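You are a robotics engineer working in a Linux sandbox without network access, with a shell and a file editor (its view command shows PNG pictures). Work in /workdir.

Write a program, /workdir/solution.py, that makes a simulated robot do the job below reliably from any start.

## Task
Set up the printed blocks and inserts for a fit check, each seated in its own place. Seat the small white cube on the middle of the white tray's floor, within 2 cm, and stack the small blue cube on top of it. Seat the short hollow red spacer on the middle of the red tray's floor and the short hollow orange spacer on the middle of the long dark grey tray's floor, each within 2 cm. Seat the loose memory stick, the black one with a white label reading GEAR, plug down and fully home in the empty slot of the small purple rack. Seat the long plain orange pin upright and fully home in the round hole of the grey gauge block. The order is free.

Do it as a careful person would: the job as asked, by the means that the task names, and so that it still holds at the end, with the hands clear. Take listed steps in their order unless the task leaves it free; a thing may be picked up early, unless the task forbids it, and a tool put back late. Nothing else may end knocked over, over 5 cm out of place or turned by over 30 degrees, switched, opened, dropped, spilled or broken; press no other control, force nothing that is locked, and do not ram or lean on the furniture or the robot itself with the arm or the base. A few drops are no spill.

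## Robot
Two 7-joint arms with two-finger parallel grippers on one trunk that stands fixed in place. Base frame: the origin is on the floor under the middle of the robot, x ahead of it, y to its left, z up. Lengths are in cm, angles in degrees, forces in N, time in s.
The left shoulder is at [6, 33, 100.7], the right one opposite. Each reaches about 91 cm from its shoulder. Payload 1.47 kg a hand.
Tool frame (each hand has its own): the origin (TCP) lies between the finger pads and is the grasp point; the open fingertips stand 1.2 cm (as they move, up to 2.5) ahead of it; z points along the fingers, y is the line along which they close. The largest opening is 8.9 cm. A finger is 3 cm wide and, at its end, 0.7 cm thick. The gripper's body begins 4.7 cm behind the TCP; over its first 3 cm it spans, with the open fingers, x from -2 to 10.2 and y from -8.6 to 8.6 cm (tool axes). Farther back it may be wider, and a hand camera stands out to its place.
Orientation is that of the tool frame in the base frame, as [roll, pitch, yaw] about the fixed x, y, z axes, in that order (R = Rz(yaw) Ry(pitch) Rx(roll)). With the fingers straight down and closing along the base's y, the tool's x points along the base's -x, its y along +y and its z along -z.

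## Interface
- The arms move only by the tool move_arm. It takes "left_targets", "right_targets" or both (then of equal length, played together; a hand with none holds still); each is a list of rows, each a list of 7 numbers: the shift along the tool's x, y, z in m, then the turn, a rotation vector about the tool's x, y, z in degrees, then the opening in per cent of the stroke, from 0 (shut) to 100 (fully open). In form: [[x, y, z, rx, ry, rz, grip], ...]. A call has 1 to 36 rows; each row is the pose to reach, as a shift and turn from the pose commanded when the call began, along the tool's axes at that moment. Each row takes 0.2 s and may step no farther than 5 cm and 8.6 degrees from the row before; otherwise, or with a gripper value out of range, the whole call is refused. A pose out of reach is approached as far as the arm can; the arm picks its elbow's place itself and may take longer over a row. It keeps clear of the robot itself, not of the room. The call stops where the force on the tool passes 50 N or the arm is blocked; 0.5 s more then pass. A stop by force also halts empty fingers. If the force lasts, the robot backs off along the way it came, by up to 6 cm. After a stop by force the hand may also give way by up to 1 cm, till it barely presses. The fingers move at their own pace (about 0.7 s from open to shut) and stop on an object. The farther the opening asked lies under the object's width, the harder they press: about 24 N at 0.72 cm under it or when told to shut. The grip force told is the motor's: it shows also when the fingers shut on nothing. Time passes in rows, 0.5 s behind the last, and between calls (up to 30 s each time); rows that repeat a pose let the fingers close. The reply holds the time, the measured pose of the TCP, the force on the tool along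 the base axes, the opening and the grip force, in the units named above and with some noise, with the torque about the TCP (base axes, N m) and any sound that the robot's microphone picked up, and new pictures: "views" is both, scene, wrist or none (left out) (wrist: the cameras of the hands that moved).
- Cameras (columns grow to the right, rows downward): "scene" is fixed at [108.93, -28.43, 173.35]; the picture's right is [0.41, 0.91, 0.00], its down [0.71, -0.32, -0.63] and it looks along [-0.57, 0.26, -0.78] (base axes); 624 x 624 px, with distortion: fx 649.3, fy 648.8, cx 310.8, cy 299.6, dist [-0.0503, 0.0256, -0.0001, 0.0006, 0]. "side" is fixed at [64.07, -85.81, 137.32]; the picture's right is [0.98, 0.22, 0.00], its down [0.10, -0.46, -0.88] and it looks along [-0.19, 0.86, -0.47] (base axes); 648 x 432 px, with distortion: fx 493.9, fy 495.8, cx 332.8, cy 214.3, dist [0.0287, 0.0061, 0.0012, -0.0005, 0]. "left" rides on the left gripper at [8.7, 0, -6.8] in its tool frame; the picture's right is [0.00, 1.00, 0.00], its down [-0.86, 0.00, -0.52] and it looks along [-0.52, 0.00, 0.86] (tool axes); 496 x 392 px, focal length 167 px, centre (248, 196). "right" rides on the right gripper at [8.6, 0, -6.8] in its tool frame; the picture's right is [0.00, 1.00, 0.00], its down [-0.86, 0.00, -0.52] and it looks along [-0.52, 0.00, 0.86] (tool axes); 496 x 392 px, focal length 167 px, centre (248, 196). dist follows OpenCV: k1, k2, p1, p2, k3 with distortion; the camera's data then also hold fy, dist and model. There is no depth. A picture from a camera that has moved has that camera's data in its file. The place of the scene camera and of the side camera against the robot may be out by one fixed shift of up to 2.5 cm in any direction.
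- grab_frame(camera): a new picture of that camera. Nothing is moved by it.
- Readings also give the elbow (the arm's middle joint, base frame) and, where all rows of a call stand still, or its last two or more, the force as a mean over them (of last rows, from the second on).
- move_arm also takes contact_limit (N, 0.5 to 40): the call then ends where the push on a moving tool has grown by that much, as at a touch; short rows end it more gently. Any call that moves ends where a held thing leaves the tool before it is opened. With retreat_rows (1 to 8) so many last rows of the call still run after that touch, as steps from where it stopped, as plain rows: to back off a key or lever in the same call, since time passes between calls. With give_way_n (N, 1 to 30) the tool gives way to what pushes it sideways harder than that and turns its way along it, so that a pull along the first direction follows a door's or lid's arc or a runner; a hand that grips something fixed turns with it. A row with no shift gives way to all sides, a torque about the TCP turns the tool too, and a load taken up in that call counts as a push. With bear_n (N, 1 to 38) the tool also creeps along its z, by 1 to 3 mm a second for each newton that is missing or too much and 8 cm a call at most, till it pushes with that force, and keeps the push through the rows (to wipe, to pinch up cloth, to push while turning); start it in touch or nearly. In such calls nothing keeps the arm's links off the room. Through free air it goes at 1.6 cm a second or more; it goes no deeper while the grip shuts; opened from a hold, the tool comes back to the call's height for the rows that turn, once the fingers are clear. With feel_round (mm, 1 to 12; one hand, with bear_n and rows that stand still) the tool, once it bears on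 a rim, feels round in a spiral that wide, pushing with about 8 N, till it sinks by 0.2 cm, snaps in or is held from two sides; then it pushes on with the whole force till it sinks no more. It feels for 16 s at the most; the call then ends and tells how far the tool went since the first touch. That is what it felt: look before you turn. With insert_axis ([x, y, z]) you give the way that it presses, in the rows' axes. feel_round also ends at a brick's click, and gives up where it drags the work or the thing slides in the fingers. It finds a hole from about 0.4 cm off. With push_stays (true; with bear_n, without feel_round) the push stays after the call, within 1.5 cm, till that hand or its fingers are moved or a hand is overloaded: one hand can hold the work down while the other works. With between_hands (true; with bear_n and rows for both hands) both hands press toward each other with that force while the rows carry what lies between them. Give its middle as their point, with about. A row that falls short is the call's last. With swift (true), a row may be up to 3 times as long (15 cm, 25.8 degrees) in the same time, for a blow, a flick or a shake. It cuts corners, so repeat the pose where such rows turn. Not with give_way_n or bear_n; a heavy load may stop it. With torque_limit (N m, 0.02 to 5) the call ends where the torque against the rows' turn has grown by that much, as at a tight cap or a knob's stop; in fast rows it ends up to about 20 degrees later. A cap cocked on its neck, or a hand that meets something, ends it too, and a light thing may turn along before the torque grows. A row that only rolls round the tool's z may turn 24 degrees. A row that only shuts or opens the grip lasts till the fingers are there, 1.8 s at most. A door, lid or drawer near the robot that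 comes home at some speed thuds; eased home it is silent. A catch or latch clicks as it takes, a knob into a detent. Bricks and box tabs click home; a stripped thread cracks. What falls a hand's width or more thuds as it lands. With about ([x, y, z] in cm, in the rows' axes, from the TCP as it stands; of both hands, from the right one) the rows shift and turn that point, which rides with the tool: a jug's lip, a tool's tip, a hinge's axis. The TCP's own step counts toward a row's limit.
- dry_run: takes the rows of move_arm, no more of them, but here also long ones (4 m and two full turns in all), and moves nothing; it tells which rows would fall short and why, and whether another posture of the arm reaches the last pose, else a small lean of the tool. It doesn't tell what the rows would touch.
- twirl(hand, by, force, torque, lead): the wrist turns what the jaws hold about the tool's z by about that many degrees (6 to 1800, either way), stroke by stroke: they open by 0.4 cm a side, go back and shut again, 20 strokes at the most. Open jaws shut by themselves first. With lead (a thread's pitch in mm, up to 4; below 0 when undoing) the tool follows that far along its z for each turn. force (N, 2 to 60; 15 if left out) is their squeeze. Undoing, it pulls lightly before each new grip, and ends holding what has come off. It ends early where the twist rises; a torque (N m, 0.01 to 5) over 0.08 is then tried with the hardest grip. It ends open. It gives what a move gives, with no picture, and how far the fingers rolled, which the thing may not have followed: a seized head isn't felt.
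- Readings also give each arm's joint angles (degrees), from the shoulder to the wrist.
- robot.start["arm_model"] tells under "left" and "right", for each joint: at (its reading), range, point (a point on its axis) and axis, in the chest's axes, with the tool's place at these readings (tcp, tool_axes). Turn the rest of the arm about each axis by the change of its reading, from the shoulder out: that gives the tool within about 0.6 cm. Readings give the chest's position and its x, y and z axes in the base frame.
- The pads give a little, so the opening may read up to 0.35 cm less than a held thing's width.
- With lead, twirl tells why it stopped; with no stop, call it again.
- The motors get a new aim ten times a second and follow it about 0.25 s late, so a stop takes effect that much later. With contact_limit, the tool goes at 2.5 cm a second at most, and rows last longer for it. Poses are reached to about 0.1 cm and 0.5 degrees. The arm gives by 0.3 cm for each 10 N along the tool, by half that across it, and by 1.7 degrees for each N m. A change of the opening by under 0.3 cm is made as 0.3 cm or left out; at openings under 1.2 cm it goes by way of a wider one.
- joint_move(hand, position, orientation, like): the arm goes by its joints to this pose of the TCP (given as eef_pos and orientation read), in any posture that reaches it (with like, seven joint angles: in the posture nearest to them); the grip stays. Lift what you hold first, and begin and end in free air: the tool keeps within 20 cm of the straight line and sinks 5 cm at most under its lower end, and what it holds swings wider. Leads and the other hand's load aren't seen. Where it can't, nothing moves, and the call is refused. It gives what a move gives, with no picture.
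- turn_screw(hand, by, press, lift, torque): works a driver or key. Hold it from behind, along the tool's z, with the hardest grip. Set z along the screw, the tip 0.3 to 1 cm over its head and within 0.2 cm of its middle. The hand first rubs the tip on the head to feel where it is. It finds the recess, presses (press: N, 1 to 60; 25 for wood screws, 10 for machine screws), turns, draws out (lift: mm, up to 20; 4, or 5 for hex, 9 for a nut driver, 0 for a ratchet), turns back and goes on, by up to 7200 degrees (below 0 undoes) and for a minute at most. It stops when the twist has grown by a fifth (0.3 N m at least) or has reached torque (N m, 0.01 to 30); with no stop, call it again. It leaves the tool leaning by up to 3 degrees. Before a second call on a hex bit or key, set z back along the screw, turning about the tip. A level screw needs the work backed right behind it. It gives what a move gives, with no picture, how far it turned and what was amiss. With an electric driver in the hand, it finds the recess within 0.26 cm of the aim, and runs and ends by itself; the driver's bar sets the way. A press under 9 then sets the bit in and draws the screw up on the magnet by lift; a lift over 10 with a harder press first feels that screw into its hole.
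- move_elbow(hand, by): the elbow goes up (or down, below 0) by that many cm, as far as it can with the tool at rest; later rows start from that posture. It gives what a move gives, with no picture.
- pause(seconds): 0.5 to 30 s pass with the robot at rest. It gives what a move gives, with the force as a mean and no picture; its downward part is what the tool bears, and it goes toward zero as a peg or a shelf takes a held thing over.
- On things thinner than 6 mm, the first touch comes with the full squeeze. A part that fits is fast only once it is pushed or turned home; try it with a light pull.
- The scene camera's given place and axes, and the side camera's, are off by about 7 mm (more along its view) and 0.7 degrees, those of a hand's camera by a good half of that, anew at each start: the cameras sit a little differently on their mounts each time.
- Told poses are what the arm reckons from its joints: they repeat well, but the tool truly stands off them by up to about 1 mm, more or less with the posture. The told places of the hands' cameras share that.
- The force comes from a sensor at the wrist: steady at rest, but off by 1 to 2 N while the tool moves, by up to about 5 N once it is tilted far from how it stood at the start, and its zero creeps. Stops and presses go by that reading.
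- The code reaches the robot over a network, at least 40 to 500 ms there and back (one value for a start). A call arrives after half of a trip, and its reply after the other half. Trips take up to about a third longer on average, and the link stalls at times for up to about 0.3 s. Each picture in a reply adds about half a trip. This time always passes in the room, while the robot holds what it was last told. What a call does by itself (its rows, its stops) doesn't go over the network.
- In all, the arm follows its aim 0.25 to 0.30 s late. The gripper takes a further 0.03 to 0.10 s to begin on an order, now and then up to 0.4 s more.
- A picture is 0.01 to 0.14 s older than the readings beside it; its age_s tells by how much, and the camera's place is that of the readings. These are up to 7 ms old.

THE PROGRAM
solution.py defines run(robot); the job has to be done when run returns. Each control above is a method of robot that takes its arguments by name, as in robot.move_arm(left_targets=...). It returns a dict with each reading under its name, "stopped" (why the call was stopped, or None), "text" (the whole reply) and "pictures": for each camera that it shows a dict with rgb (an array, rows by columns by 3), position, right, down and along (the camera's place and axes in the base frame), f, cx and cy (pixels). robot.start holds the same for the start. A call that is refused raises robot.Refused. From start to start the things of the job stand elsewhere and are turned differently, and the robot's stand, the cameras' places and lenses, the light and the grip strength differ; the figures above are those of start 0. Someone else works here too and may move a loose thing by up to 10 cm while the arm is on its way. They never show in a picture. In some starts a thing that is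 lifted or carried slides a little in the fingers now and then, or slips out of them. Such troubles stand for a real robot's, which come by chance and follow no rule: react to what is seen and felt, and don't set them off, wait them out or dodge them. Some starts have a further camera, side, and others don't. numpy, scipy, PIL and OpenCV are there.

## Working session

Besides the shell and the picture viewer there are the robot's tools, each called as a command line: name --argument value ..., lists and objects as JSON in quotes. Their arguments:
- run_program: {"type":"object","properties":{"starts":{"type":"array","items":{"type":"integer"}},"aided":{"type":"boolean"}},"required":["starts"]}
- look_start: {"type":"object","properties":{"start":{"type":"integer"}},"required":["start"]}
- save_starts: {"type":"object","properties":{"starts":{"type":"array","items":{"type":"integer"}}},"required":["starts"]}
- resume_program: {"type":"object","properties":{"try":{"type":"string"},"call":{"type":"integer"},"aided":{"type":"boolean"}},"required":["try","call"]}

Start 0 reads:
time: 0.0
left_eef_pos: [38.06, 9.23, 122.12]
left_orientation: [-180.0, 0.0, -180.0]
left_ft_force: [0.0, 0.0, 0.0]
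left_torque: [0.0, 0.0, 0.0]
left_grip_width: 8.88
left_grasp_force: 0.0
left_joint angles: [34.6, -7.8, 1.7, 82.8, 0.2, 105.0, -143.7]
left_elbow: [6.9, 32.19, 130.38]
right_eef_pos: [32.25, -22.32, 123.61]
right_orientation: [180.0, 0.0, 179.8]
right_ft_force: [0.0, 0.0, 0.0]
right_torque: [0.0, 0.0, 0.0]
right_grip_width: 8.88
right_grasp_force: 0.1
right_joint angles: [69.0, -32.6, -25.3, 96.2, -14.5, 113.1, -138.4]
right_elbow: [3.9, -44.79, 127.89]
chest position: [-0.0, -0.0, 100.71]
chest axes: [[1.0, -0.0002, 0.0], [0.0002, 1.0, 0.0], [0.0, 0.0, 1.0]]
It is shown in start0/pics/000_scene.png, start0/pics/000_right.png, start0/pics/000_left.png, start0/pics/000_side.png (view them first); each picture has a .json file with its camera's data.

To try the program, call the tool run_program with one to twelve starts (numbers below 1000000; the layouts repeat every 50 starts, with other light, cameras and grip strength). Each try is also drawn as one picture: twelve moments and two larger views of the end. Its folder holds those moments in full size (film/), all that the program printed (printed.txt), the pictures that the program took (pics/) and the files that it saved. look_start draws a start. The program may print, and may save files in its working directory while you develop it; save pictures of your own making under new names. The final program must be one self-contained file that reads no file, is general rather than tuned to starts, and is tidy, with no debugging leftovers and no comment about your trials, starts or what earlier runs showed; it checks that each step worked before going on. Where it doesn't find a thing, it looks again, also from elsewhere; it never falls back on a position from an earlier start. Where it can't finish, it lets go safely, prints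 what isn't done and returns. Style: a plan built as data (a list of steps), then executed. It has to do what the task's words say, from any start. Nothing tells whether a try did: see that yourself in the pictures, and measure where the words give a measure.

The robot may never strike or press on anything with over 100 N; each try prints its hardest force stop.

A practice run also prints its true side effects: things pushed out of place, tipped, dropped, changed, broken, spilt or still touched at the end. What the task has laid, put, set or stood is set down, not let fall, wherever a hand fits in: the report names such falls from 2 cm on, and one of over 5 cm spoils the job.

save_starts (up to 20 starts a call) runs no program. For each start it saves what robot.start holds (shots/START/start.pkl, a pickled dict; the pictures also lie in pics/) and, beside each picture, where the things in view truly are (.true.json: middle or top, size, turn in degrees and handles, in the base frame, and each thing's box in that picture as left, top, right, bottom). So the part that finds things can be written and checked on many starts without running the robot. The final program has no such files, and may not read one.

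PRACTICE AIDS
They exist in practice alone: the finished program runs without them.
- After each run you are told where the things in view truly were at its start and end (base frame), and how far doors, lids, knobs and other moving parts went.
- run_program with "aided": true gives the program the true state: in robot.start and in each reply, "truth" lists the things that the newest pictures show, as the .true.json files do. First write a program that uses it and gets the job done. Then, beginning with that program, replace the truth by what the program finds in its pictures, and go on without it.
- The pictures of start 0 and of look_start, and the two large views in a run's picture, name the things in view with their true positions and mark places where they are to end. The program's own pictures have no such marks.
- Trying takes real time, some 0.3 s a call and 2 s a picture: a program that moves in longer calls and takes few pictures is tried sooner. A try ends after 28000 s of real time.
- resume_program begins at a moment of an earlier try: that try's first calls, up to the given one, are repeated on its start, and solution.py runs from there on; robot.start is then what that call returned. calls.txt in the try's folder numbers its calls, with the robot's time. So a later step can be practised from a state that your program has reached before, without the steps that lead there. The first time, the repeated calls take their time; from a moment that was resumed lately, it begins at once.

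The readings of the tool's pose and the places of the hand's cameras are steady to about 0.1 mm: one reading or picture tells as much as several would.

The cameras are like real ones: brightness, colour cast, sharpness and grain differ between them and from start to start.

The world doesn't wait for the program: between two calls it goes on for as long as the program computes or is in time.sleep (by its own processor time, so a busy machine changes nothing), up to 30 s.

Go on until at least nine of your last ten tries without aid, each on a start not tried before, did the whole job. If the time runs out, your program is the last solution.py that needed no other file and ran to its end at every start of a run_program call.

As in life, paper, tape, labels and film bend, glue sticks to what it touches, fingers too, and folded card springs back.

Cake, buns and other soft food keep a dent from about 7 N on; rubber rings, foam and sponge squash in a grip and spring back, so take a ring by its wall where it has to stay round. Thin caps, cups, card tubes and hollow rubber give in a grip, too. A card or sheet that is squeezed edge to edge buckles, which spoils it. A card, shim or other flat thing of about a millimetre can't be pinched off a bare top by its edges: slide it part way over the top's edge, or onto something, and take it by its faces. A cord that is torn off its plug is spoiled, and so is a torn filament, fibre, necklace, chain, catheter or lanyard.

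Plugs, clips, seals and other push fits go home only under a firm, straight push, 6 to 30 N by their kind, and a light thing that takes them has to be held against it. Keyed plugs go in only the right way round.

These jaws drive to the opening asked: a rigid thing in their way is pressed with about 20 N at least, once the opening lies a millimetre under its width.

```bash
cd /workdir; ls -laR . | head -50; for f in start0/pics/*.json; do echo $f; cat $f; echo; done; nproc; free -g; python3 -c "import sys, numpy, scipy, cv2; print(sys.version, numpy.__version__, scipy.__version__, cv2.__version__)"
```

```text
.:
total 16
drwxr-xr-x  4 agent agent 4096 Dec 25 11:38 .
drwxr-xr-x 22 root  root  4096 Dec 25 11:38 ..
drwxr-xr-x  2 agent agent 4096 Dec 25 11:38 pics
drwxr-xr-x  3 agent agent 4096 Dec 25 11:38 start0

./pics:
total 8
drwxr-xr-x 2 agent agent 4096 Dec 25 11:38 .
drwxr-xr-x 4 agent agent 4096 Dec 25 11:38 ..

./start0:
total 12
drwxr-xr-x 3 agent agent 4096 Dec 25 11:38 .
drwxr-xr-x 4 agent agent 4096 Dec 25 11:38 ..
drwxr-xr-x 2 agent agent 4096 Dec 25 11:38 pics

./start0/pics:
total 1444
drwxr-xr-x 2 agent agent   4096 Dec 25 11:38 .
drwxr-xr-x 3 agent agent   4096 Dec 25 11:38 ..
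-rw-r--r-- 1 agent agent    191 Jan  1  1970 000_left.json
-rw-r--r-- 1 agent agent 258869 Jan  1  1970 000_left.png
-rw-r--r-- 1 agent agent    194 Jan  1  1970 000_right.json
-rw-r--r-- 1 agent agent 302763 Jan  1  1970 000_right.png
-rw-r--r-- 1 agent agent    276 Jan  1  1970 000_scene.json
-rw-r--r-- 1 agent agent 509919 Jan  1  1970 000_scene.png
-rw-r--r-- 1 agent agent    272 Jan  1  1970 000_side.json
-rw-r--r-- 1 agent agent 373429 Jan  1  1970 000_side.png
start0/pics/000_left.json
{"position": [29.45, 9.2, 128.84], "right": [-0.0002, 1.0, 0.0001], "down": [0.8562, 0.0002, 0.5166], "along": [0.5166, 0.0002, -0.8562], "f": 166.8, "cx": 248.0, "cy": 196.0, "age_s": 0.101}
start0/pics/000_right.json
{"position": [23.52, -22.34, 130.38], "right": [0.0024, 1.0, 0.0001], "down": [0.8564, -0.002, 0.5163], "along": [0.5163, -0.0012, -0.8564], "f": 166.8, "cx": 248.0, "cy": 196.0, "age_s": 0.121}
start0/pics/000_scene.json
{"position": [108.93, -28.43, 173.35], "right": [0.4123, 0.9111, 0.0], "down": [0.7086, -0.3206, -0.6286], "along": [-0.5727, 0.2591, -0.7778], "f": 649.3, "cx": 310.8, "cy": 299.6, "fy": 648.8, "dist": [-0.0503, 0.0256, -0.0001, 0.0006, 0], "model": "radial", "age_s": 0.098}
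start0/pics/000_side.json
{"position": [64.07, -85.81, 137.32], "right": [0.9759, 0.218, 0.0], "down": [0.1035, -0.4633, -0.8801], "along": [-0.1919, 0.859, -0.4747], "f": 493.9, "cx": 332.8, "cy": 214.3, "fy": 495.8, "dist": [0.0287, 0.0061, 0.0012, -0.0005, 0], "model": "radial", "age_s": 0.103}
2
               total        used        free      shared  buff/cache   available
Mem:               3           0           3           0           0           3
Swap:              0           0           0
3.13.15 (main, Aug  5 2026, 12:25:43) [GCC 15.3.0] 2.3.5 1.16.1 4.12.0
```

View /workdir/start0/pics/000_scene.png

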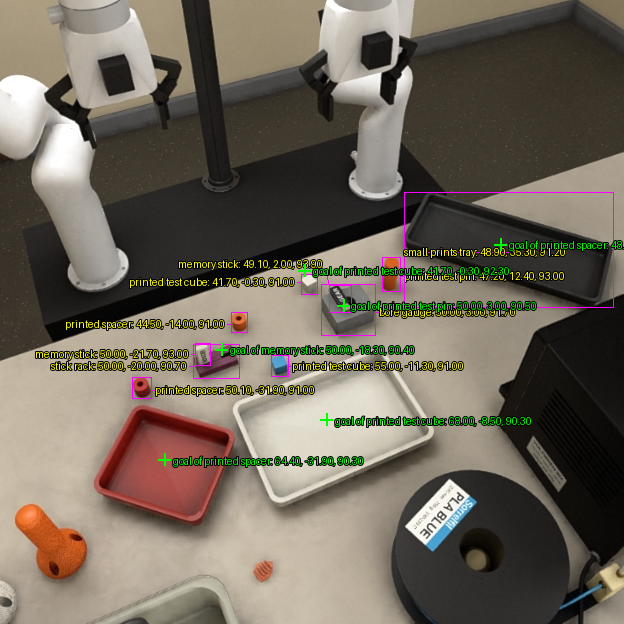

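View /workdir/start0/pics/000_right.png

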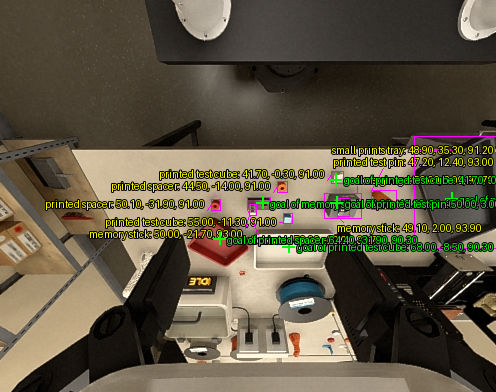

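View /workdir/start0/pics/000_left.png

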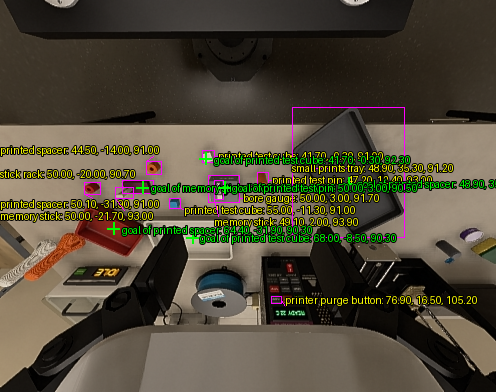

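View /workdir/start0/pics/000_side.png

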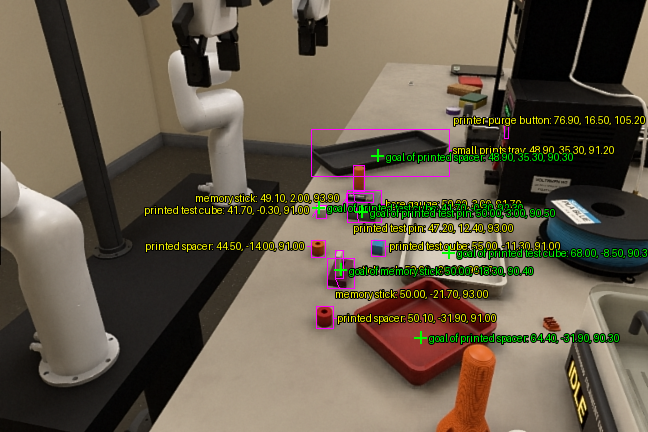

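save_starts --starts '[0,1,2,3,4,5,6,7,8,9,10,11,12,13,14,15,16,17,18,19]'

```text
shots/0: start.pkl, pics/000_scene.true.json, pics/000_right.true.json, pics/000_left.true.json, pics/000_side.true.json
shots/1: start.pkl, pics/000_scene.true.json, pics/000_right.true.json, pics/000_left.true.json, pics/000_side.true.json
shots/2: start.pkl, pics/000_scene.true.json, pics/000_right.true.json, pics/000_left.true.json, pics/000_side.true.json
shots/3: start.pkl, pics/000_scene.true.json, pics/000_right.true.json, pics/000_left.true.json, pics/000_side.true.json
shots/4: start.pkl, pics/000_scene.true.json, pics/000_right.true.json, pics/000_left.true.json, pics/000_side.true.json
shots/5: start.pkl, pics/000_scene.true.json, pics/000_right.true.json, pics/000_left.true.json, pics/000_side.true.json
shots/6: start.pkl, pics/000_scene.true.json, pics/000_right.true.json, pics/000_left.true.json, pics/000_side.true.json
shots/7: start.pkl, pics/000_scene.true.json, pics/000_right.true.json, pics/000_left.true.json, pics/000_side.true.json
shots/8: start.pkl, pics/000_scene.true.json, pics/000_right.true.json, pics/000_left.true.json, pics/000_side.true.json
shots/9: start.pkl, pics/000_scene.true.json, pics/000_right.true.json, pics/000_left.true.json, pics/000_side.true.json
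shots/10: start.pkl, pics/000_scene.true.json, pics/000_right.true.json, pics/000_left.true.json, pics/000_side.true.json
shots/11: start.pkl, pics/000_scene.true.json, pics/000_right.true.json, pics/000_left.true.json, pics/000_side.true.json
shots/12: start.pkl, pics/000_scene.true.json, pics/000_right.true.json, pics/000_left.true.json, pics/000_side.true.json
shots/13: start.pkl, pics/000_scene.true.json, pics/000_right.true.json, pics/000_left.true.json, pics/000_side.true.json
shots/14: start.pkl, pics/000_scene.true.json, pics/000_right.true.json, pics/000_left.true.json, pics/000_side.true.json
shots/15: start.pkl, pics/000_scene.true.json, pics/000_right.true.json, pics/000_left.true.json, pics/000_side.true.json
shots/16: start.pkl, pics/000_scene.true.json, pics/000_right.true.json, pics/000_left.true.json, pics/000_side.true.json
shots/17: start.pkl, pics/000_scene.true.json, pics/000_right.true.json, pics/000_left.true.json, pics/000_side.true.json
shots/18: start.pkl, pics/000_scene.true.json, pics/000_right.true.json, pics/000_left.true.json, pics/000_side.true.json
shots/19: start.pkl, pics/000_scene.true.json, pics/000_right.true.json, pics/000_left.true.json, pics/000_side.true.json
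```

```bash
cd /workdir; ls shots/0 shots/0/pics; cat shots/0/pics/000_scene.true.json; echo; python3 -c "
import pickle
d=pickle.load(open('shots/0/start.pkl','rb'))
for k,v in d.items():
    if k=='pictures':
        for c,p in v.items(): print(c,{a:(b if a!='rgb' else b.shape) for a,b in p.items()})
    else: print(k,repr(v))
"
```

```text
shots/0:
pics
start.pkl

shots/0/pics:
000_left.json
000_left.png
000_left.true.json
000_right.json
000_right.png
000_right.true.json
000_scene.json
000_scene.png
000_scene.true.json
000_side.json
000_side.png
000_side.true.json
{"time_s": 0.0, "things": [{"name": "printed test cube", "centre": [41.7, -0.3, 91.0], "size": [2.0, 2.0, 2.0], "yaw": 11.0, "tilt": 0, "foot_top_z": [90.0, 92.0], "box": [301, 274, 317, 294]}, {"name": "finished parts tray", "top": [68.0, -8.5, 90.3], "size": [22.4, 14.4], "yaw": -90.0}, {"name": "printed test cube", "centre": [55.0, -11.3, 91.0], "size": [2.0, 2.0, 2.0], "yaw": 88.0, "tilt": 0, "foot_top_z": [90.0, 92.0], "box": [271, 355, 288, 376]}, {"name": "printed spacer", "centre": [50.1, -31.9, 91.0], "size": [2.4, 2.4, 2.0], "yaw": 135.0, "tilt": 0, "foot_top_z": [90.0, 92.0], "box": [132, 377, 151, 398]}, {"name": "scrap tray", "top": [64.4, -31.9, 90.3], "size": [13.4, 11.4], "yaw": -132.0}, {"name": "printed spacer", "centre": [44.5, -14.0, 91.0], "size": [2.4, 2.4, 2.0], "yaw": -17.0, "tilt": 0, "foot_top_z": [90.0, 92.0], "box": [231, 312, 247, 332]}, {"name": "small prints tray", "top": [48.9, 35.3, 90.3], "size": [32.4, 12.4], "yaw": -140.0}, {"name": "memory stick", "centre": [49.1, 2.0, 93.9], "size": [1.8, 0.8, 5.2], "yaw": -90.0, "tilt": 90, "foot_top_z": [93.5, 94.3], "box": [329, 285, 351, 312]}, {"name": "left rack slot", "top": [50.0, -18.3, 90.4], "size": [1.5, 0.7], "yaw": -90.0},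 {"name": "printed test pin", "centre": [47.2, 12.4, 93.0], "size": [2.4, 2.4, 6.0], "yaw": -103.0, "tilt": 0, "foot_top_z": [90.0, 96.0], "box": [382, 257, 400, 291]}, {"name": "gauge bore", "top": [50.0, 3.0, 90.5], "size": [2.5, 2.5], "yaw": -90.0}, {"name": "bore gauge", "centre": [50.0, 3.0, 91.7], "size": [7.0, 6.0, 3.5], "yaw": -90.0, "tilt": 0, "foot_top_z": [90.0, 93.5], "box": [321, 284, 375, 335]}, {"name": "memory stick", "centre": [50.0, -21.7, 93.0], "size": [1.8, 0.8, 5.2], "yaw": -90.0, "tilt": 0, "foot_top_z": [90.4, 95.6], "box": [195, 343, 210, 365]}, {"name": "stick rack", "centre": [50.0, -20.0, 90.7], "size": [6.4, 3.2, 1.4], "yaw": -90.0, "tilt": 0, "foot_top_z": [90.0, 91.4], "box": [193, 344, 239, 378]}, {"name": "small prints tray", "centre": [48.9, 35.3, 91.2], "size": [34.0, 14.0, 2.5], "yaw": -140.0, "tilt": 0, "foot_top_z": [90.0, 92.5], "box": [404, 192, 613, 307]}, {"name": "printer purge button", "centre": [76.9, 16.5, 105.2], "handles": [[76.6, 16.5, 105.2]], "moves": "slides", "axis": [1.0, 0.0, 0.0], "now": -0.0, "shut_open": [0.0, 0.2]}]}
stopped None
text 'time: 0.0\nleft_eef_pos: [38.06, 9.23, 122.12]\nleft_orientation: [-180.0, 0.0, -180.0]\nleft_ft_force: [0.0, 0.0, 0.0]\nleft_torque: [0.0, 0.0, 0.0]\nleft_grip_width: 8.88\nleft_grasp_force: 0.0\nleft_joint angles: [34.6, -7.8, 1.7, 82.8, 0.2, 105.0, -143.7]\nleft_elbow: [6.9, 32.19, 130.38]\nright_eef_pos: [32.25, -22.32, 123.61]\nright_orientation: [180.0, 0.0, 179.8]\nright_ft_force: [0.0, 0.0, 0.0]\nright_torque: [0.0, 0.0, 0.0]\nright_grip_width: 8.88\nright_grasp_force: 0.1\nright_joint angles: [69.0, -32.6, -25.3, 96.2, -14.5, 113.1, -138.4]\nright_elbow: [3.9, -44.79, 127.89]\nchest position: [-0.0, -0.0, 100.71]\nchest axes: [[1.0, -0.0002, 0.0], [0.0002, 1.0, 0.0], [0.0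, 0.0, 1.0]]'
time 0.0
left_eef_pos [38.06, 9.23, 122.12]
left_orientation [-180.0, 0.0, -180.0]
left_ft_force [0.0, 0.0, 0.0]
left_torque [0.0, 0.0, 0.0]
left_grip_width 8.88
left_grasp_force 0.0
left_joint angles [34.6, -7.8, 1.7, 82.8, 0.2, 105.0, -143.7]
left_elbow [6.9, 32.19, 130.38]
right_eef_pos [32.25, -22.32, 123.61]
right_orientation [180.0, 0.0, 179.8]
right_ft_force [0.0, 0.0, 0.0]
right_torque [0.0, 0.0, 0.0]
right_grip_width 8.88
right_grasp_force 0.1
right_joint angles [69.0, -32.6, -25.3, 96.2, -14.5, 113.1, -138.4]
right_elbow [3.9, -44.79, 127.89]
chest position [-0.0, -0.0, 100.71]
chest axes [[1.0, -0.0002, 0.0], [0.0002, 1.0, 0.0], [0.0, 0.0, 1.0]]
scene {'position': array([108.93, -28.43, 173.35]), 'right': array([0.4123, 0.9111, 0.    ]), 'down': array([ 0.7086, -0.3206, -0.6286]), 'along': array([-0.5727,  0.2591, -0.7778]), 'f': 649.3, 'cx': 310.8, 'cy': 299.6, 'fy': 648.8, 'dist': array([-0.0503,  0.0256, -0.0001,  0.0006,  0.    ]), 'model': 'radial', 'age_s': 0.098, 'rgb': (624, 624, 3)}
right {'position': array([ 23.52, -22.34, 130.38]), 'right': array([2.4e-03, 1.0e+00, 1.0e-04]), 'down': array([ 0.8564, -0.002 ,  0.5163]), 'along': array([ 0.5163, -0.0012, -0.8564]), 'f': 166.8, 'cx': 248.0, 'cy': 196.0, 'age_s': 0.121, 'rgb': (392, 496, 3)}
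left {'position': array([ 29.45,   9.2 , 128.84]), 'right': array([-2.e-04,  1.e+00,  1.e-04]), 'down': array([8.562e-01, 2.000e-04, 5.166e-01]), 'along': array([ 5.166e-01,  2.000e-04, -8.562e-01]), 'f': 166.8, 'cx': 248.0, 'cy': 196.0, 'age_s': 0.101, 'rgb': (392, 496, 3)}
side {'position': array([ 64.07, -85.81, 137.32]), 'right': array([0.9759, 0.218 , 0.    ]), 'down': array([ 0.1035, -0.4633, -0.8801]), 'along': array([-0.1919,  0.859 , -0.4747]), 'f': 493.9, 'cx': 332.8, 'cy': 214.3, 'fy': 495.8, 'dist': array([ 0.0287,  0.0061,  0.0012, -0.0005,  0.    ]), 'model': 'radial', 'age_s': 0.103, 'rgb': (432, 648, 3)}
arm_model {'left': {'at': [34.6, -7.77, 1.7, 82.75, 0.22, 105.04, -143.67], 'range': [[-175.0, 175.0], [-116.0, 118.0], [-175.0, 175.0], [-3.0, 181.0], [-175.0, 175.0], [-95.0, 178.0], [-175.0, 175.0]], 'point': [[6.0, 33.0, 0.0], [6.0, 33.0, 0.0], [2.74, 35.25, 29.03], [6.93, 32.17, 29.74], [31.94, 13.73, 46.1], [31.94, 13.73, 46.1], [38.06, 9.23, 36.4]], 'axis': [[0.0, 0.0, -1.0], [0.5679, 0.8231, 0.0], [0.1113, -0.0768, -0.9908], [0.5918, 0.8061, 0.004], [-0.7779, 0.5724, -0.2591], [0.5926, 0.8055, 0.0003], [0.0, -0.0004, 1.0]], 'slides': [False, False, False, False, False, False, False], 'tcp': [38.06, 9.24, 21.42], 'tool_axes': [[-1.0, 0.0001, 0.0], [0.0001, 1.0, 0.0004], [0.0, 0.0004, -1.0]]}, 'right': {'at': [68.96, -32.57, -25.32, 96.21, -14.47, 113.14, -138.4], 'range': [[-175.0, 175.0], [-116.0, 118.0], [-175.0, 175.0], [-3.0, 181.0], [-175.0, 175.0], [-95.0, 178.0], [-175.0, 175.0]], 'point': [[6.0, -33.0, 0.0], [6.0, -33.0, 0.0], [0.34, -47.72, 24.69], [3.87, -44.79, 27.25], [26.56, -27.35, 47.6], [26.56, -27.35, 47.6], [32.25, -22.32, 37.89]], 'axis': [[0.0, 0.0, 1.0], [-0.9334, 0.359, 0.0], [-0.1932, -0.5024, 0.8428], [-0.7144, 0.6608, 0.2302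], [0.6895, 0.6086, 0.3926], [-0.6619, 0.7496, 0.0004], [-0.0005, 0.0001, -1.0]], 'slides': [False, False, False, False, False, False, False], 'tcp': [32.25, -22.32, 22.91], 'tool_axes': [[-1.0, 0.0028, 0.0005], [0.0028, 1.0, 0.0001], [-0.0005, 0.0001, -1.0]]}}
```

```bash
cd /workdir; mkdir -p dev; cat > dev/sumstarts.py <<'E'
import pickle,json,glob,sys,os
import numpy as np
for s in sorted(int(x) for x in os.listdir('shots')):
    if len(sys.argv)>1 and not (int(sys.argv[1])<=s<=int(sys.argv[2])): continue
    d=pickle.load(open(f'shots/{s}/start.pkl','rb'))
    print('==',s,list(d['pictures']),'L',d['left_eef_pos'],d['left_orientation'],'R',d['right_eef_pos'],d['right_orientation'],'chest',d['chest position'],'scene',d['pictures']['scene']['position'],d['pictures']['scene']['f'],d['pictures']['scene']['rgb'].shape, d['pictures']['left']['f'],d['pictures']['left']['rgb'].shape)
    seen=set()
    for f in glob.glob(f'shots/{s}/pics/*.true.json'):
        for t in json.load(open(f))['things']:
            key=(t['name'],tuple(t.get('centre',t.get('top'))))
            if key in seen: continue
            seen.add(key)
            print('    ',t['name'],'c' if 'centre' in t else 'top',key[1],t.get('size'),t.get('yaw'),t.get('tilt'))
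E
python3 dev/sumstarts.py 0 9
```

```text
== 0 ['scene', 'right', 'left', 'side'] L [38.06, 9.23, 122.12] [-180.0, 0.0, -180.0] R [32.25, -22.32, 123.61] [180.0, 0.0, 179.8] chest [-0.0, -0.0, 100.71] scene [108.93 -28.43 173.35] 649.3 (624, 624, 3) 166.8 (392, 496, 3)
     printed test cube c (41.7, -0.3, 91.0) [2.0, 2.0, 2.0] 11.0 0
     finished parts tray top (68.0, -8.5, 90.3) [22.4, 14.4] -90.0 None
     printed test cube c (55.0, -11.3, 91.0) [2.0, 2.0, 2.0] 88.0 0
     printed spacer c (50.1, -31.9, 91.0) [2.4, 2.4, 2.0] 135.0 0
     scrap tray top (64.4, -31.9, 90.3) [13.4, 11.4] -132.0 None
     printed spacer c (44.5, -14.0, 91.0) [2.4, 2.4, 2.0] -17.0 0
     small prints tray top (48.9, 35.3, 90.3) [32.4, 12.4] -140.0 None
     memory stick c (49.1, 2.0, 93.9) [1.8, 0.8, 5.2] -90.0 90
     left rack slot top (50.0, -18.3, 90.4) [1.5, 0.7] -90.0 None
     printed test pin c (47.2, 12.4, 93.0) [2.4, 2.4, 6.0] -103.0 0
     gauge bore top (50.0, 3.0, 90.5) [2.5, 2.5] -90.0 None
     bore gauge c (50.0, 3.0, 91.7) [7.0, 6.0, 3.5] -90.0 0
     memory stick c (50.0, -21.7, 93.0) [1.8, 0.8, 5.2] -90.0 0
     stick rack c (50.0, -20.0, 90.7) [6.4, 3.2, 1.4] -90.0 0
     small prints tray c (48.9, 35.3, 91.2) [34.0, 14.0, 2.5] -140.0 0
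     printer purge button c (76.9, 16.5, 105.2) None None None
== 1 ['scene', 'right', 'left', 'side'] L [37.79, 10.36, 121.55] [179.9, -0.1, 180.0] R [35.1, -17.35, 116.21] [180.0, 0.0, -180.0] chest [-0.02, -0.0, 100.67] scene [123.79 -31.48 153.47] 690.5 (624, 624, 3) 166.8 (392, 496, 3)
     printed test cube c (45.2, 14.1, 91.0) [2.0, 2.0, 2.0] -143.0 0
     finished parts tray top (68.4, 0.7, 90.3) [22.4, 14.4] -104.0 None
     printed test cube c (52.7, -4.9, 91.0) [2.0, 2.0, 2.0] 45.0 0
     printed spacer c (47.1, -34.3, 91.0) [2.4, 2.4, 2.0] 18.0 0
     scrap tray top (69.4, -26.9, 90.3) [13.4, 11.4] -53.0 None
     printed spacer c (39.6, -13.9, 91.0) [2.4, 2.4, 2.0] -55.0 0
     small prints tray top (45.4, 36.7, 90.3) [32.4, 12.4] 74.0 None
     memory stick c (49.1, 7.0, 93.9) [1.8, 0.8, 5.2] -90.0 90
     left rack slot top (50.0, -13.3, 90.4) [1.5, 0.7] -90.0 None
     printed test pin c (36.2, -2.7, 93.0) [2.4, 2.4, 6.0] -3.0 0
     gauge bore top (50.0, 8.0, 90.5) [2.5, 2.5] -90.0 None
     memory stick c (50.0, -16.7, 93.0) [1.8, 0.8, 5.2] -90.0 0
     stick rack c (50.0, -15.0, 90.7) [6.4, 3.2, 1.4] -90.0 0
     bore gauge c (50.0, 8.0, 91.7) [7.0, 6.0, 3.5] -90.0 0
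     small prints tray c (45.4, 36.7, 91.2) [34.0, 14.0, 2.5] 74.0 0
     scrap tray c (69.4, -26.9, 91.7) [15.0, 13.0, 3.5] -53.0 0
== 2 ['scene', 'right', 'left', 'side'] L [35.57, 16.34, 118.13] [-179.9, 0.0, -180.0] R [36.49, -14.17, 117.59] [-179.9, -0.1, 179.9] chest [0.01, -0.0, 100.69] scene [ 61.96 -13.7  200.4 ] 625.9 (624, 624, 3) 166.8 (392, 496, 3)
     printed test cube c (36.4, 8.8, 91.0) [2.0, 2.0, 2.0] 78.0 0
     finished parts tray top (68.0, -3.5, 90.3) [22.4, 14.4] -90.0 None
     printed test cube c (44.2, -10.6, 91.0) [2.0, 2.0, 2.0] -66.0 0
     printed spacer c (54.9, -42.0, 91.0) [2.4, 2.4, 2.0] 146.0 0
     scrap tray top (61.5, -26.7, 90.3) [13.4, 11.4] -109.0 None
     printed spacer c (36.8, 0.4, 91.0) [2.4, 2.4, 2.0] 115.0 0
     small prints tray top (50.5, 44.5, 90.3) [32.4, 12.4] -57.0 None
     memory stick c (49.1, 7.0, 93.9) [1.8, 0.8, 5.2] -90.0 90
     left rack slot top (50.0, -13.3, 90.4) [1.5, 0.7] -90.0 None
     printed test pin c (41.6, -3.6, 93.0) [2.4, 2.4, 6.0] 166.0 0
     gauge bore top (50.0, 8.0, 90.5) [2.5, 2.5] -90.0 None
     memory stick c (50.0, -16.7, 93.0) [1.8, 0.8, 5.2] -90.0 0
     stick rack c (50.0, -15.0, 90.7) [6.4, 3.2, 1.4] -90.0 0
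     bore gauge c (50.0, 8.0, 91.7) [7.0, 6.0, 3.5] -90.0 0
     scrap tray c (61.5, -26.7, 91.7) [15.0, 13.0, 3.5] -109.0 0
     small prints tray c (50.5, 44.5, 91.2) [34.0, 14.0, 2.5] -57.0 0
== 3 ['scene', 'right', 'left', 'side'] L [34.7, 18.21, 120.52] [-179.9, 0.0, 180.0] R [35.21, -17.26, 115.25] [179.9, 0.1, 179.9] chest [-0.01, -0.0, 100.71] scene [159.82 -12.49 185.92] 813.7 (624, 624, 3) 166.8 (392, 496, 3)
     printed test cube c (43.9, 22.3, 91.0) [2.0, 2.0, 2.0] 53.0 0
     finished parts tray top (73.0, -3.5, 90.3) [22.4, 14.4] -90.0 None
     printed test cube c (56.5, -4.6, 91.0) [2.0, 2.0, 2.0] 71.0 0
     printed spacer c (49.8, -33.3, 91.0) [2.4, 2.4, 2.0] -71.0 0
     scrap tray top (75.0, -28.5, 90.3) [13.4, 11.4] -99.0 None
     printed spacer c (43.6, 6.3, 91.0) [2.4, 2.4, 2.0] 87.0 0
     small prints tray top (48.3, 45.5, 90.3) [32.4, 12.4] 105.0 None
     memory stick c (54.1, 7.0, 93.9) [1.8, 0.8, 5.2] -90.0 90
     left rack slot top (55.0, -13.3, 90.4) [1.5, 0.7] -90.0 None
     printed test pin c (67.9, 20.5, 93.0) [2.4, 2.4, 6.0] -158.0 0
     gauge bore top (55.0, 8.0, 90.5) [2.5, 2.5] -90.0 None
     memory stick c (55.0, -16.7, 93.0) [1.8, 0.8, 5.2] -90.0 0
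     stick rack c (55.0, -15.0, 90.7) [6.4, 3.2, 1.4] -90.0 0
     bore gauge c (55.0, 8.0, 91.7) [7.0, 6.0, 3.5] -90.0 0
     small prints tray c (48.3, 45.5, 91.2) [34.0, 14.0, 2.5] 105.0 0
== 4 ['scene', 'right', 'left', 'side'] L [37.71, 10.31, 116.31] [-179.9, 0.0, 179.9] R [32.47, -21.97, 120.99] [179.9, 0.1, 179.9] chest [-0.01, -0.0, 100.71] scene [ 82.37  43.92 180.36] 617.8 (624, 624, 3) 166.8 (392, 496, 3)
     printed test cube c (43.9, 3.9, 91.0) [2.0, 2.0, 2.0] 179.0 0
     finished parts tray top (68.0, -8.5, 90.3) [22.4, 14.4] -90.0 None
     printed test cube c (55.9, -28.9, 91.0) [2.0, 2.0, 2.0] 123.0 0
     printed spacer c (44.7, -45.0, 91.0) [2.4, 2.4, 2.0] 124.0 0
     scrap tray top (67.0, -31.0, 90.3) [13.4, 11.4] -90.0 None
     printed spacer c (42.1, -2.6, 91.0) [2.4, 2.4, 2.0] 66.0 0
     small prints tray top (48.6, 31.5, 90.3) [32.4, 12.4] 82.0 None
     memory stick c (49.1, 2.0, 93.9) [1.8, 0.8, 5.2] -90.0 90
     left rack slot top (50.0, -18.3, 90.4) [1.5, 0.7] -90.0 None
     printed test pin c (57.5, 10.3, 93.0) [2.4, 2.4, 6.0] 68.0 0
     gauge bore top (50.0, 3.0, 90.5) [2.5, 2.5] -90.0 None
     bore gauge c (50.0, 3.0, 91.7) [7.0, 6.0, 3.5] -90.0 0
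     memory stick c (50.0, -21.7, 93.0) [1.8, 0.8, 5.2] -90.0 0
     small prints tray c (48.6, 31.5, 91.2) [34.0, 14.0, 2.5] 82.0 0
     stick rack c (50.0, -20.0, 90.7) [6.4, 3.2, 1.4] -90.0 0
     printer purge button c (76.9, 16.5, 105.2) None None None
== 5 ['scene', 'right', 'left', 'side'] L [37.64, 10.98, 122.98] [-179.9, 0.2, -180.0] R [33.0, -21.08, 120.85] [179.9, 0.1, 179.9] chest [0.01, -0.01, 100.71] scene [ 18.94 -88.92 127.57] 692.6 (624, 624, 3) 166.8 (392, 496, 3)
     printed test cube c (41.8, 12.0, 91.0) [2.0, 2.0, 2.0] 155.0 0
     finished parts tray top (57.4, -11.0, 90.3) [22.4, 14.4] -90.0 None
     printed test cube c (45.4, -30.5, 91.0) [2.0, 2.0, 2.0] 71.0 0
     printed spacer c (36.1, -33.3, 91.0) [2.4, 2.4, 2.0] -160.0 0
     scrap tray top (65.1, -32.6, 90.3) [13.4, 11.4] 169.0 None
     printed spacer c (31.9, -22.4, 91.0) [2.4, 2.4, 2.0] 89.0 0
     small prints tray top (42.9, 43.7, 90.3) [32.4, 12.4] 108.0 None
     memory stick c (44.1, 2.0, 93.9) [1.8, 0.8, 5.2] -90.0 90
     left rack slot top (45.0, -18.3, 90.4) [1.5, 0.7] -90.0 None
     printed test pin c (33.8, 5.7, 93.0) [2.4, 2.4, 6.0] -115.0 0
     gauge bore top (45.0, 3.0, 90.5) [2.5, 2.5] -90.0 None
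     memory stick c (45.0, -21.7, 93.0) [1.8, 0.8, 5.2] -90.0 0
     stick rack c (45.0, -20.0, 90.7) [6.4, 3.2, 1.4] -90.0 0
     bore gauge c (45.0, 3.0, 91.7) [7.0, 6.0, 3.5] -90.0 0
     printer purge button c (71.9, 16.5, 105.2) None None None
     printer heat button c (71.9, 19.7, 105.2) None None None
== 6 ['scene', 'right', 'left', 'side'] L [37.46, 11.37, 123.34] [-180.0, 0.0, 180.0] R [34.45, -18.57, 119.11] [179.9, 0.0, -180.0] chest [-0.02, -0.0, 100.7] scene [120.77  -9.19 173.5 ] 563.8 (624, 624, 3) 166.8 (392, 496, 3)
     printed test cube c (46.7, 4.2, 91.0) [2.0, 2.0, 2.0] 93.0 0
     finished parts tray top (73.0, -8.5, 90.3) [22.4, 14.4] -90.0 None
     printed test cube c (59.7, -9.7, 91.0) [2.0, 2.0, 2.0] 147.0 0
     printed spacer c (54.6, -33.1, 91.0) [2.4, 2.4, 2.0] 72.0 0
     scrap tray top (61.9, -46.6, 90.3) [13.4, 11.4] -95.0 None
     printed spacer c (51.8, -28.2, 91.0) [2.4, 2.4, 2.0] -136.0 0
     small prints tray top (63.3, 30.1, 90.3) [32.4, 12.4] -142.0 None
     memory stick c (54.1, 2.0, 93.9) [1.8, 0.8, 5.2] -90.0 90
     left rack slot top (55.0, -18.3, 90.4) [1.5, 0.7] -90.0 None
     printed test pin c (65.2, 9.3, 93.0) [2.4, 2.4, 6.0] 154.0 0
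     gauge bore top (55.0, 3.0, 90.5) [2.5, 2.5] -90.0 None
     memory stick c (55.0, -21.7, 93.0) [1.8, 0.8, 5.2] -90.0 0
     stick rack c (55.0, -20.0, 90.7) [6.4, 3.2, 1.4] -90.0 0
     bore gauge c (55.0, 3.0, 91.7) [7.0, 6.0, 3.5] -90.0 0
== 7 ['scene', 'right', 'left', 'side'] L [35.72, 16.07, 117.15] [180.0, 0.0, -180.0] R [34.94, -17.67, 121.64] [179.8, 0.0, -180.0] chest [0.01, -0.01, 100.69] scene [122.93 -17.85 151.74] 643.3 (624, 624, 3) 166.8 (392, 496, 3)
     printed test cube c (36.8, 15.3, 91.0) [2.0, 2.0, 2.0] 16.0 0
     finished parts tray top (69.2, -1.0, 90.3) [22.4, 14.4] 101.0 None
     printed test cube c (49.5, -1.0, 91.0) [2.0, 2.0, 2.0] -112.0 0
     printed spacer c (44.0, -35.9, 91.0) [2.4, 2.4, 2.0] -99.0 0
     scrap tray top (64.3, -26.2, 90.3) [13.4, 11.4] 68.0 None
     printed spacer c (38.1, -14.4, 91.0) [2.4, 2.4, 2.0] -117.0 0
     small prints tray top (48.8, 34.7, 90.3) [32.4, 12.4] 30.0 None
     memory stick c (49.1, 7.0, 93.9) [1.8, 0.8, 5.2] -90.0 90
     left rack slot top (50.0, -13.3, 90.4) [1.5, 0.7] -90.0 None
     printed test pin c (47.2, 15.8, 93.0) [2.4, 2.4, 6.0] 159.0 0
     gauge bore top (50.0, 8.0, 90.5) [2.5, 2.5] -90.0 None
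     bore gauge c (50.0, 8.0, 91.7) [7.0, 6.0, 3.5] -90.0 0
     memory stick c (50.0, -16.7, 93.0) [1.8, 0.8, 5.2] -90.0 0
     stick rack c (50.0, -15.0, 90.7) [6.4, 3.2, 1.4] -90.0 0
     small prints tray c (48.8, 34.7, 91.2) [34.0, 14.0, 2.5] 30.0 0
     printer purge button c (76.9, 21.5, 105.2) None None None
== 8 ['scene', 'right', 'left', 'side'] L [37.93, 9.91, 119.04] [180.0, -0.1, 180.0] R [34.86, -17.87, 122.14] [180.0, 0.0, 179.9] chest [-0.01, 0.0, 100.7] scene [ 72.44 -83.98 154.53] 606.1 (624, 624, 3) 166.8 (392, 496, 3)
     printed test cube c (42.1, 11.0, 91.0) [2.0, 2.0, 2.0] 3.0 0
     finished parts tray top (63.5, -10.7, 90.3) [22.4, 14.4] -93.0 None
     printed test cube c (51.2, -15.9, 91.0) [2.0, 2.0, 2.0] -33.0 0
     printed spacer c (42.9, -32.9, 91.0) [2.4, 2.4, 2.0] 65.0 0
     scrap tray top (46.4, -47.3, 90.3) [13.4, 11.4] -32.0 None
     printed spacer c (35.7, -8.6, 91.0) [2.4, 2.4, 2.0] -98.0 0
     small prints tray top (47.8, 38.5, 90.3) [32.4, 12.4] -134.0 None
     memory stick c (44.1, 2.0, 93.9) [1.8, 0.8, 5.2] -90.0 90
     left rack slot top (45.0, -18.3, 90.4) [1.5, 0.7] -90.0 None
     printed test pin c (33.1, 16.8, 93.0) [2.4, 2.4, 6.0] -121.0 0
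     gauge bore top (45.0, 3.0, 90.5) [2.5, 2.5] -90.0 None
     bore gauge c (45.0, 3.0, 91.7) [7.0, 6.0, 3.5] -90.0 0
     memory stick c (45.0, -21.7, 93.0) [1.8, 0.8, 5.2] -90.0 0
     stick rack c (45.0, -20.0, 90.7) [6.4, 3.2, 1.4] -90.0 0
     printer purge button c (71.9, 16.5, 105.2) None None None
     printer heat button c (71.9, 19.7, 105.2) None None None
== 9 ['scene', 'right', 'left', 'side'] L [37.71, 10.59, 115.45] [180.0, 0.0, 180.0] R [33.15, -20.75, 123.03] [-179.9, 0.0, -180.0] chest [-0.0, -0.0, 100.69] scene [112.17 -39.35 162.46] 657.9 (624, 624, 3) 166.8 (392, 496, 3)
     printed test cube c (43.7, 3.5, 91.0) [2.0, 2.0, 2.0] -97.0 0
     finished parts tray top (66.9, -10.5, 90.3) [22.4, 14.4] -177.0 None
     printed test cube c (46.3, -10.8, 91.0) [2.0, 2.0, 2.0] 176.0 0
     printed spacer c (47.9, -41.7, 91.0) [2.4, 2.4, 2.0] -37.0 0
     scrap tray top (64.5, -32.6, 90.3) [13.4, 11.4] -157.0 None
     printed spacer c (40.9, -25.7, 91.0) [2.4, 2.4, 2.0] 156.0 0
     small prints tray top (47.4, 34.2, 90.3) [32.4, 12.4] 73.0 None
     memory stick c (49.1, 2.0, 93.9) [1.8, 0.8, 5.2] -90.0 90
     left rack slot top (50.0, -18.3, 90.4) [1.5, 0.7] -90.0 None
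     printed test pin c (63.3, 2.6, 93.0) [2.4, 2.4, 6.0] -27.0 0
     gauge bore top (50.0, 3.0, 90.5) [2.5, 2.5] -90.0 None
     bore gauge c (50.0, 3.0, 91.7) [7.0, 6.0, 3.5] -90.0 0
     memory stick c (50.0, -21.7, 93.0) [1.8, 0.8, 5.2] -90.0 0
     small prints tray c (47.4, 34.2, 91.2) [34.0, 14.0, 2.5] 73.0 0
     stick rack c (50.0, -20.0, 90.7) [6.4, 3.2, 1.4] -90.0 0
     printer purge button c (76.9, 16.5, 105.2) None None None
```

```bash
cd /workdir; cat > dev/mont.py <<'E'
import pickle,sys,cv2,numpy as np
cam=sys.argv[1]; ss=[int(x) for x in sys.argv[3:]]
ims=[]
for s in ss:
    d=pickle.load(open(f'shots/{s}/start.pkl','rb'))
    if cam not in d['pictures']: continue
    im=d['pictures'][cam]['rgb'][:,:,::-1].copy()
    cv2.putText(im,str(s),(5,25),0,0.8,(0,255,0),2)
    ims.append(im)
H=max(i.shape[0] for i in ims);W=max(i.shape[1] for i in ims)
n=3
rows=(len(ims)+n-1)//n
M=np.zeros((rows*H,n*W,3),np.uint8)
for k,i in enumerate(ims): M[k//n*H:k//n*H+i.shape[0],k%n*W:k%n*W+i.shape[1]]=i
cv2.imwrite(sys.argv[2],M)
E
python3 dev/mont.py scene dev/m1.png 0 1 2 3 4 5; python3 dev/mont.py scene dev/m2.png 6 7 8 9 10 11
```

```text
(no output)
```

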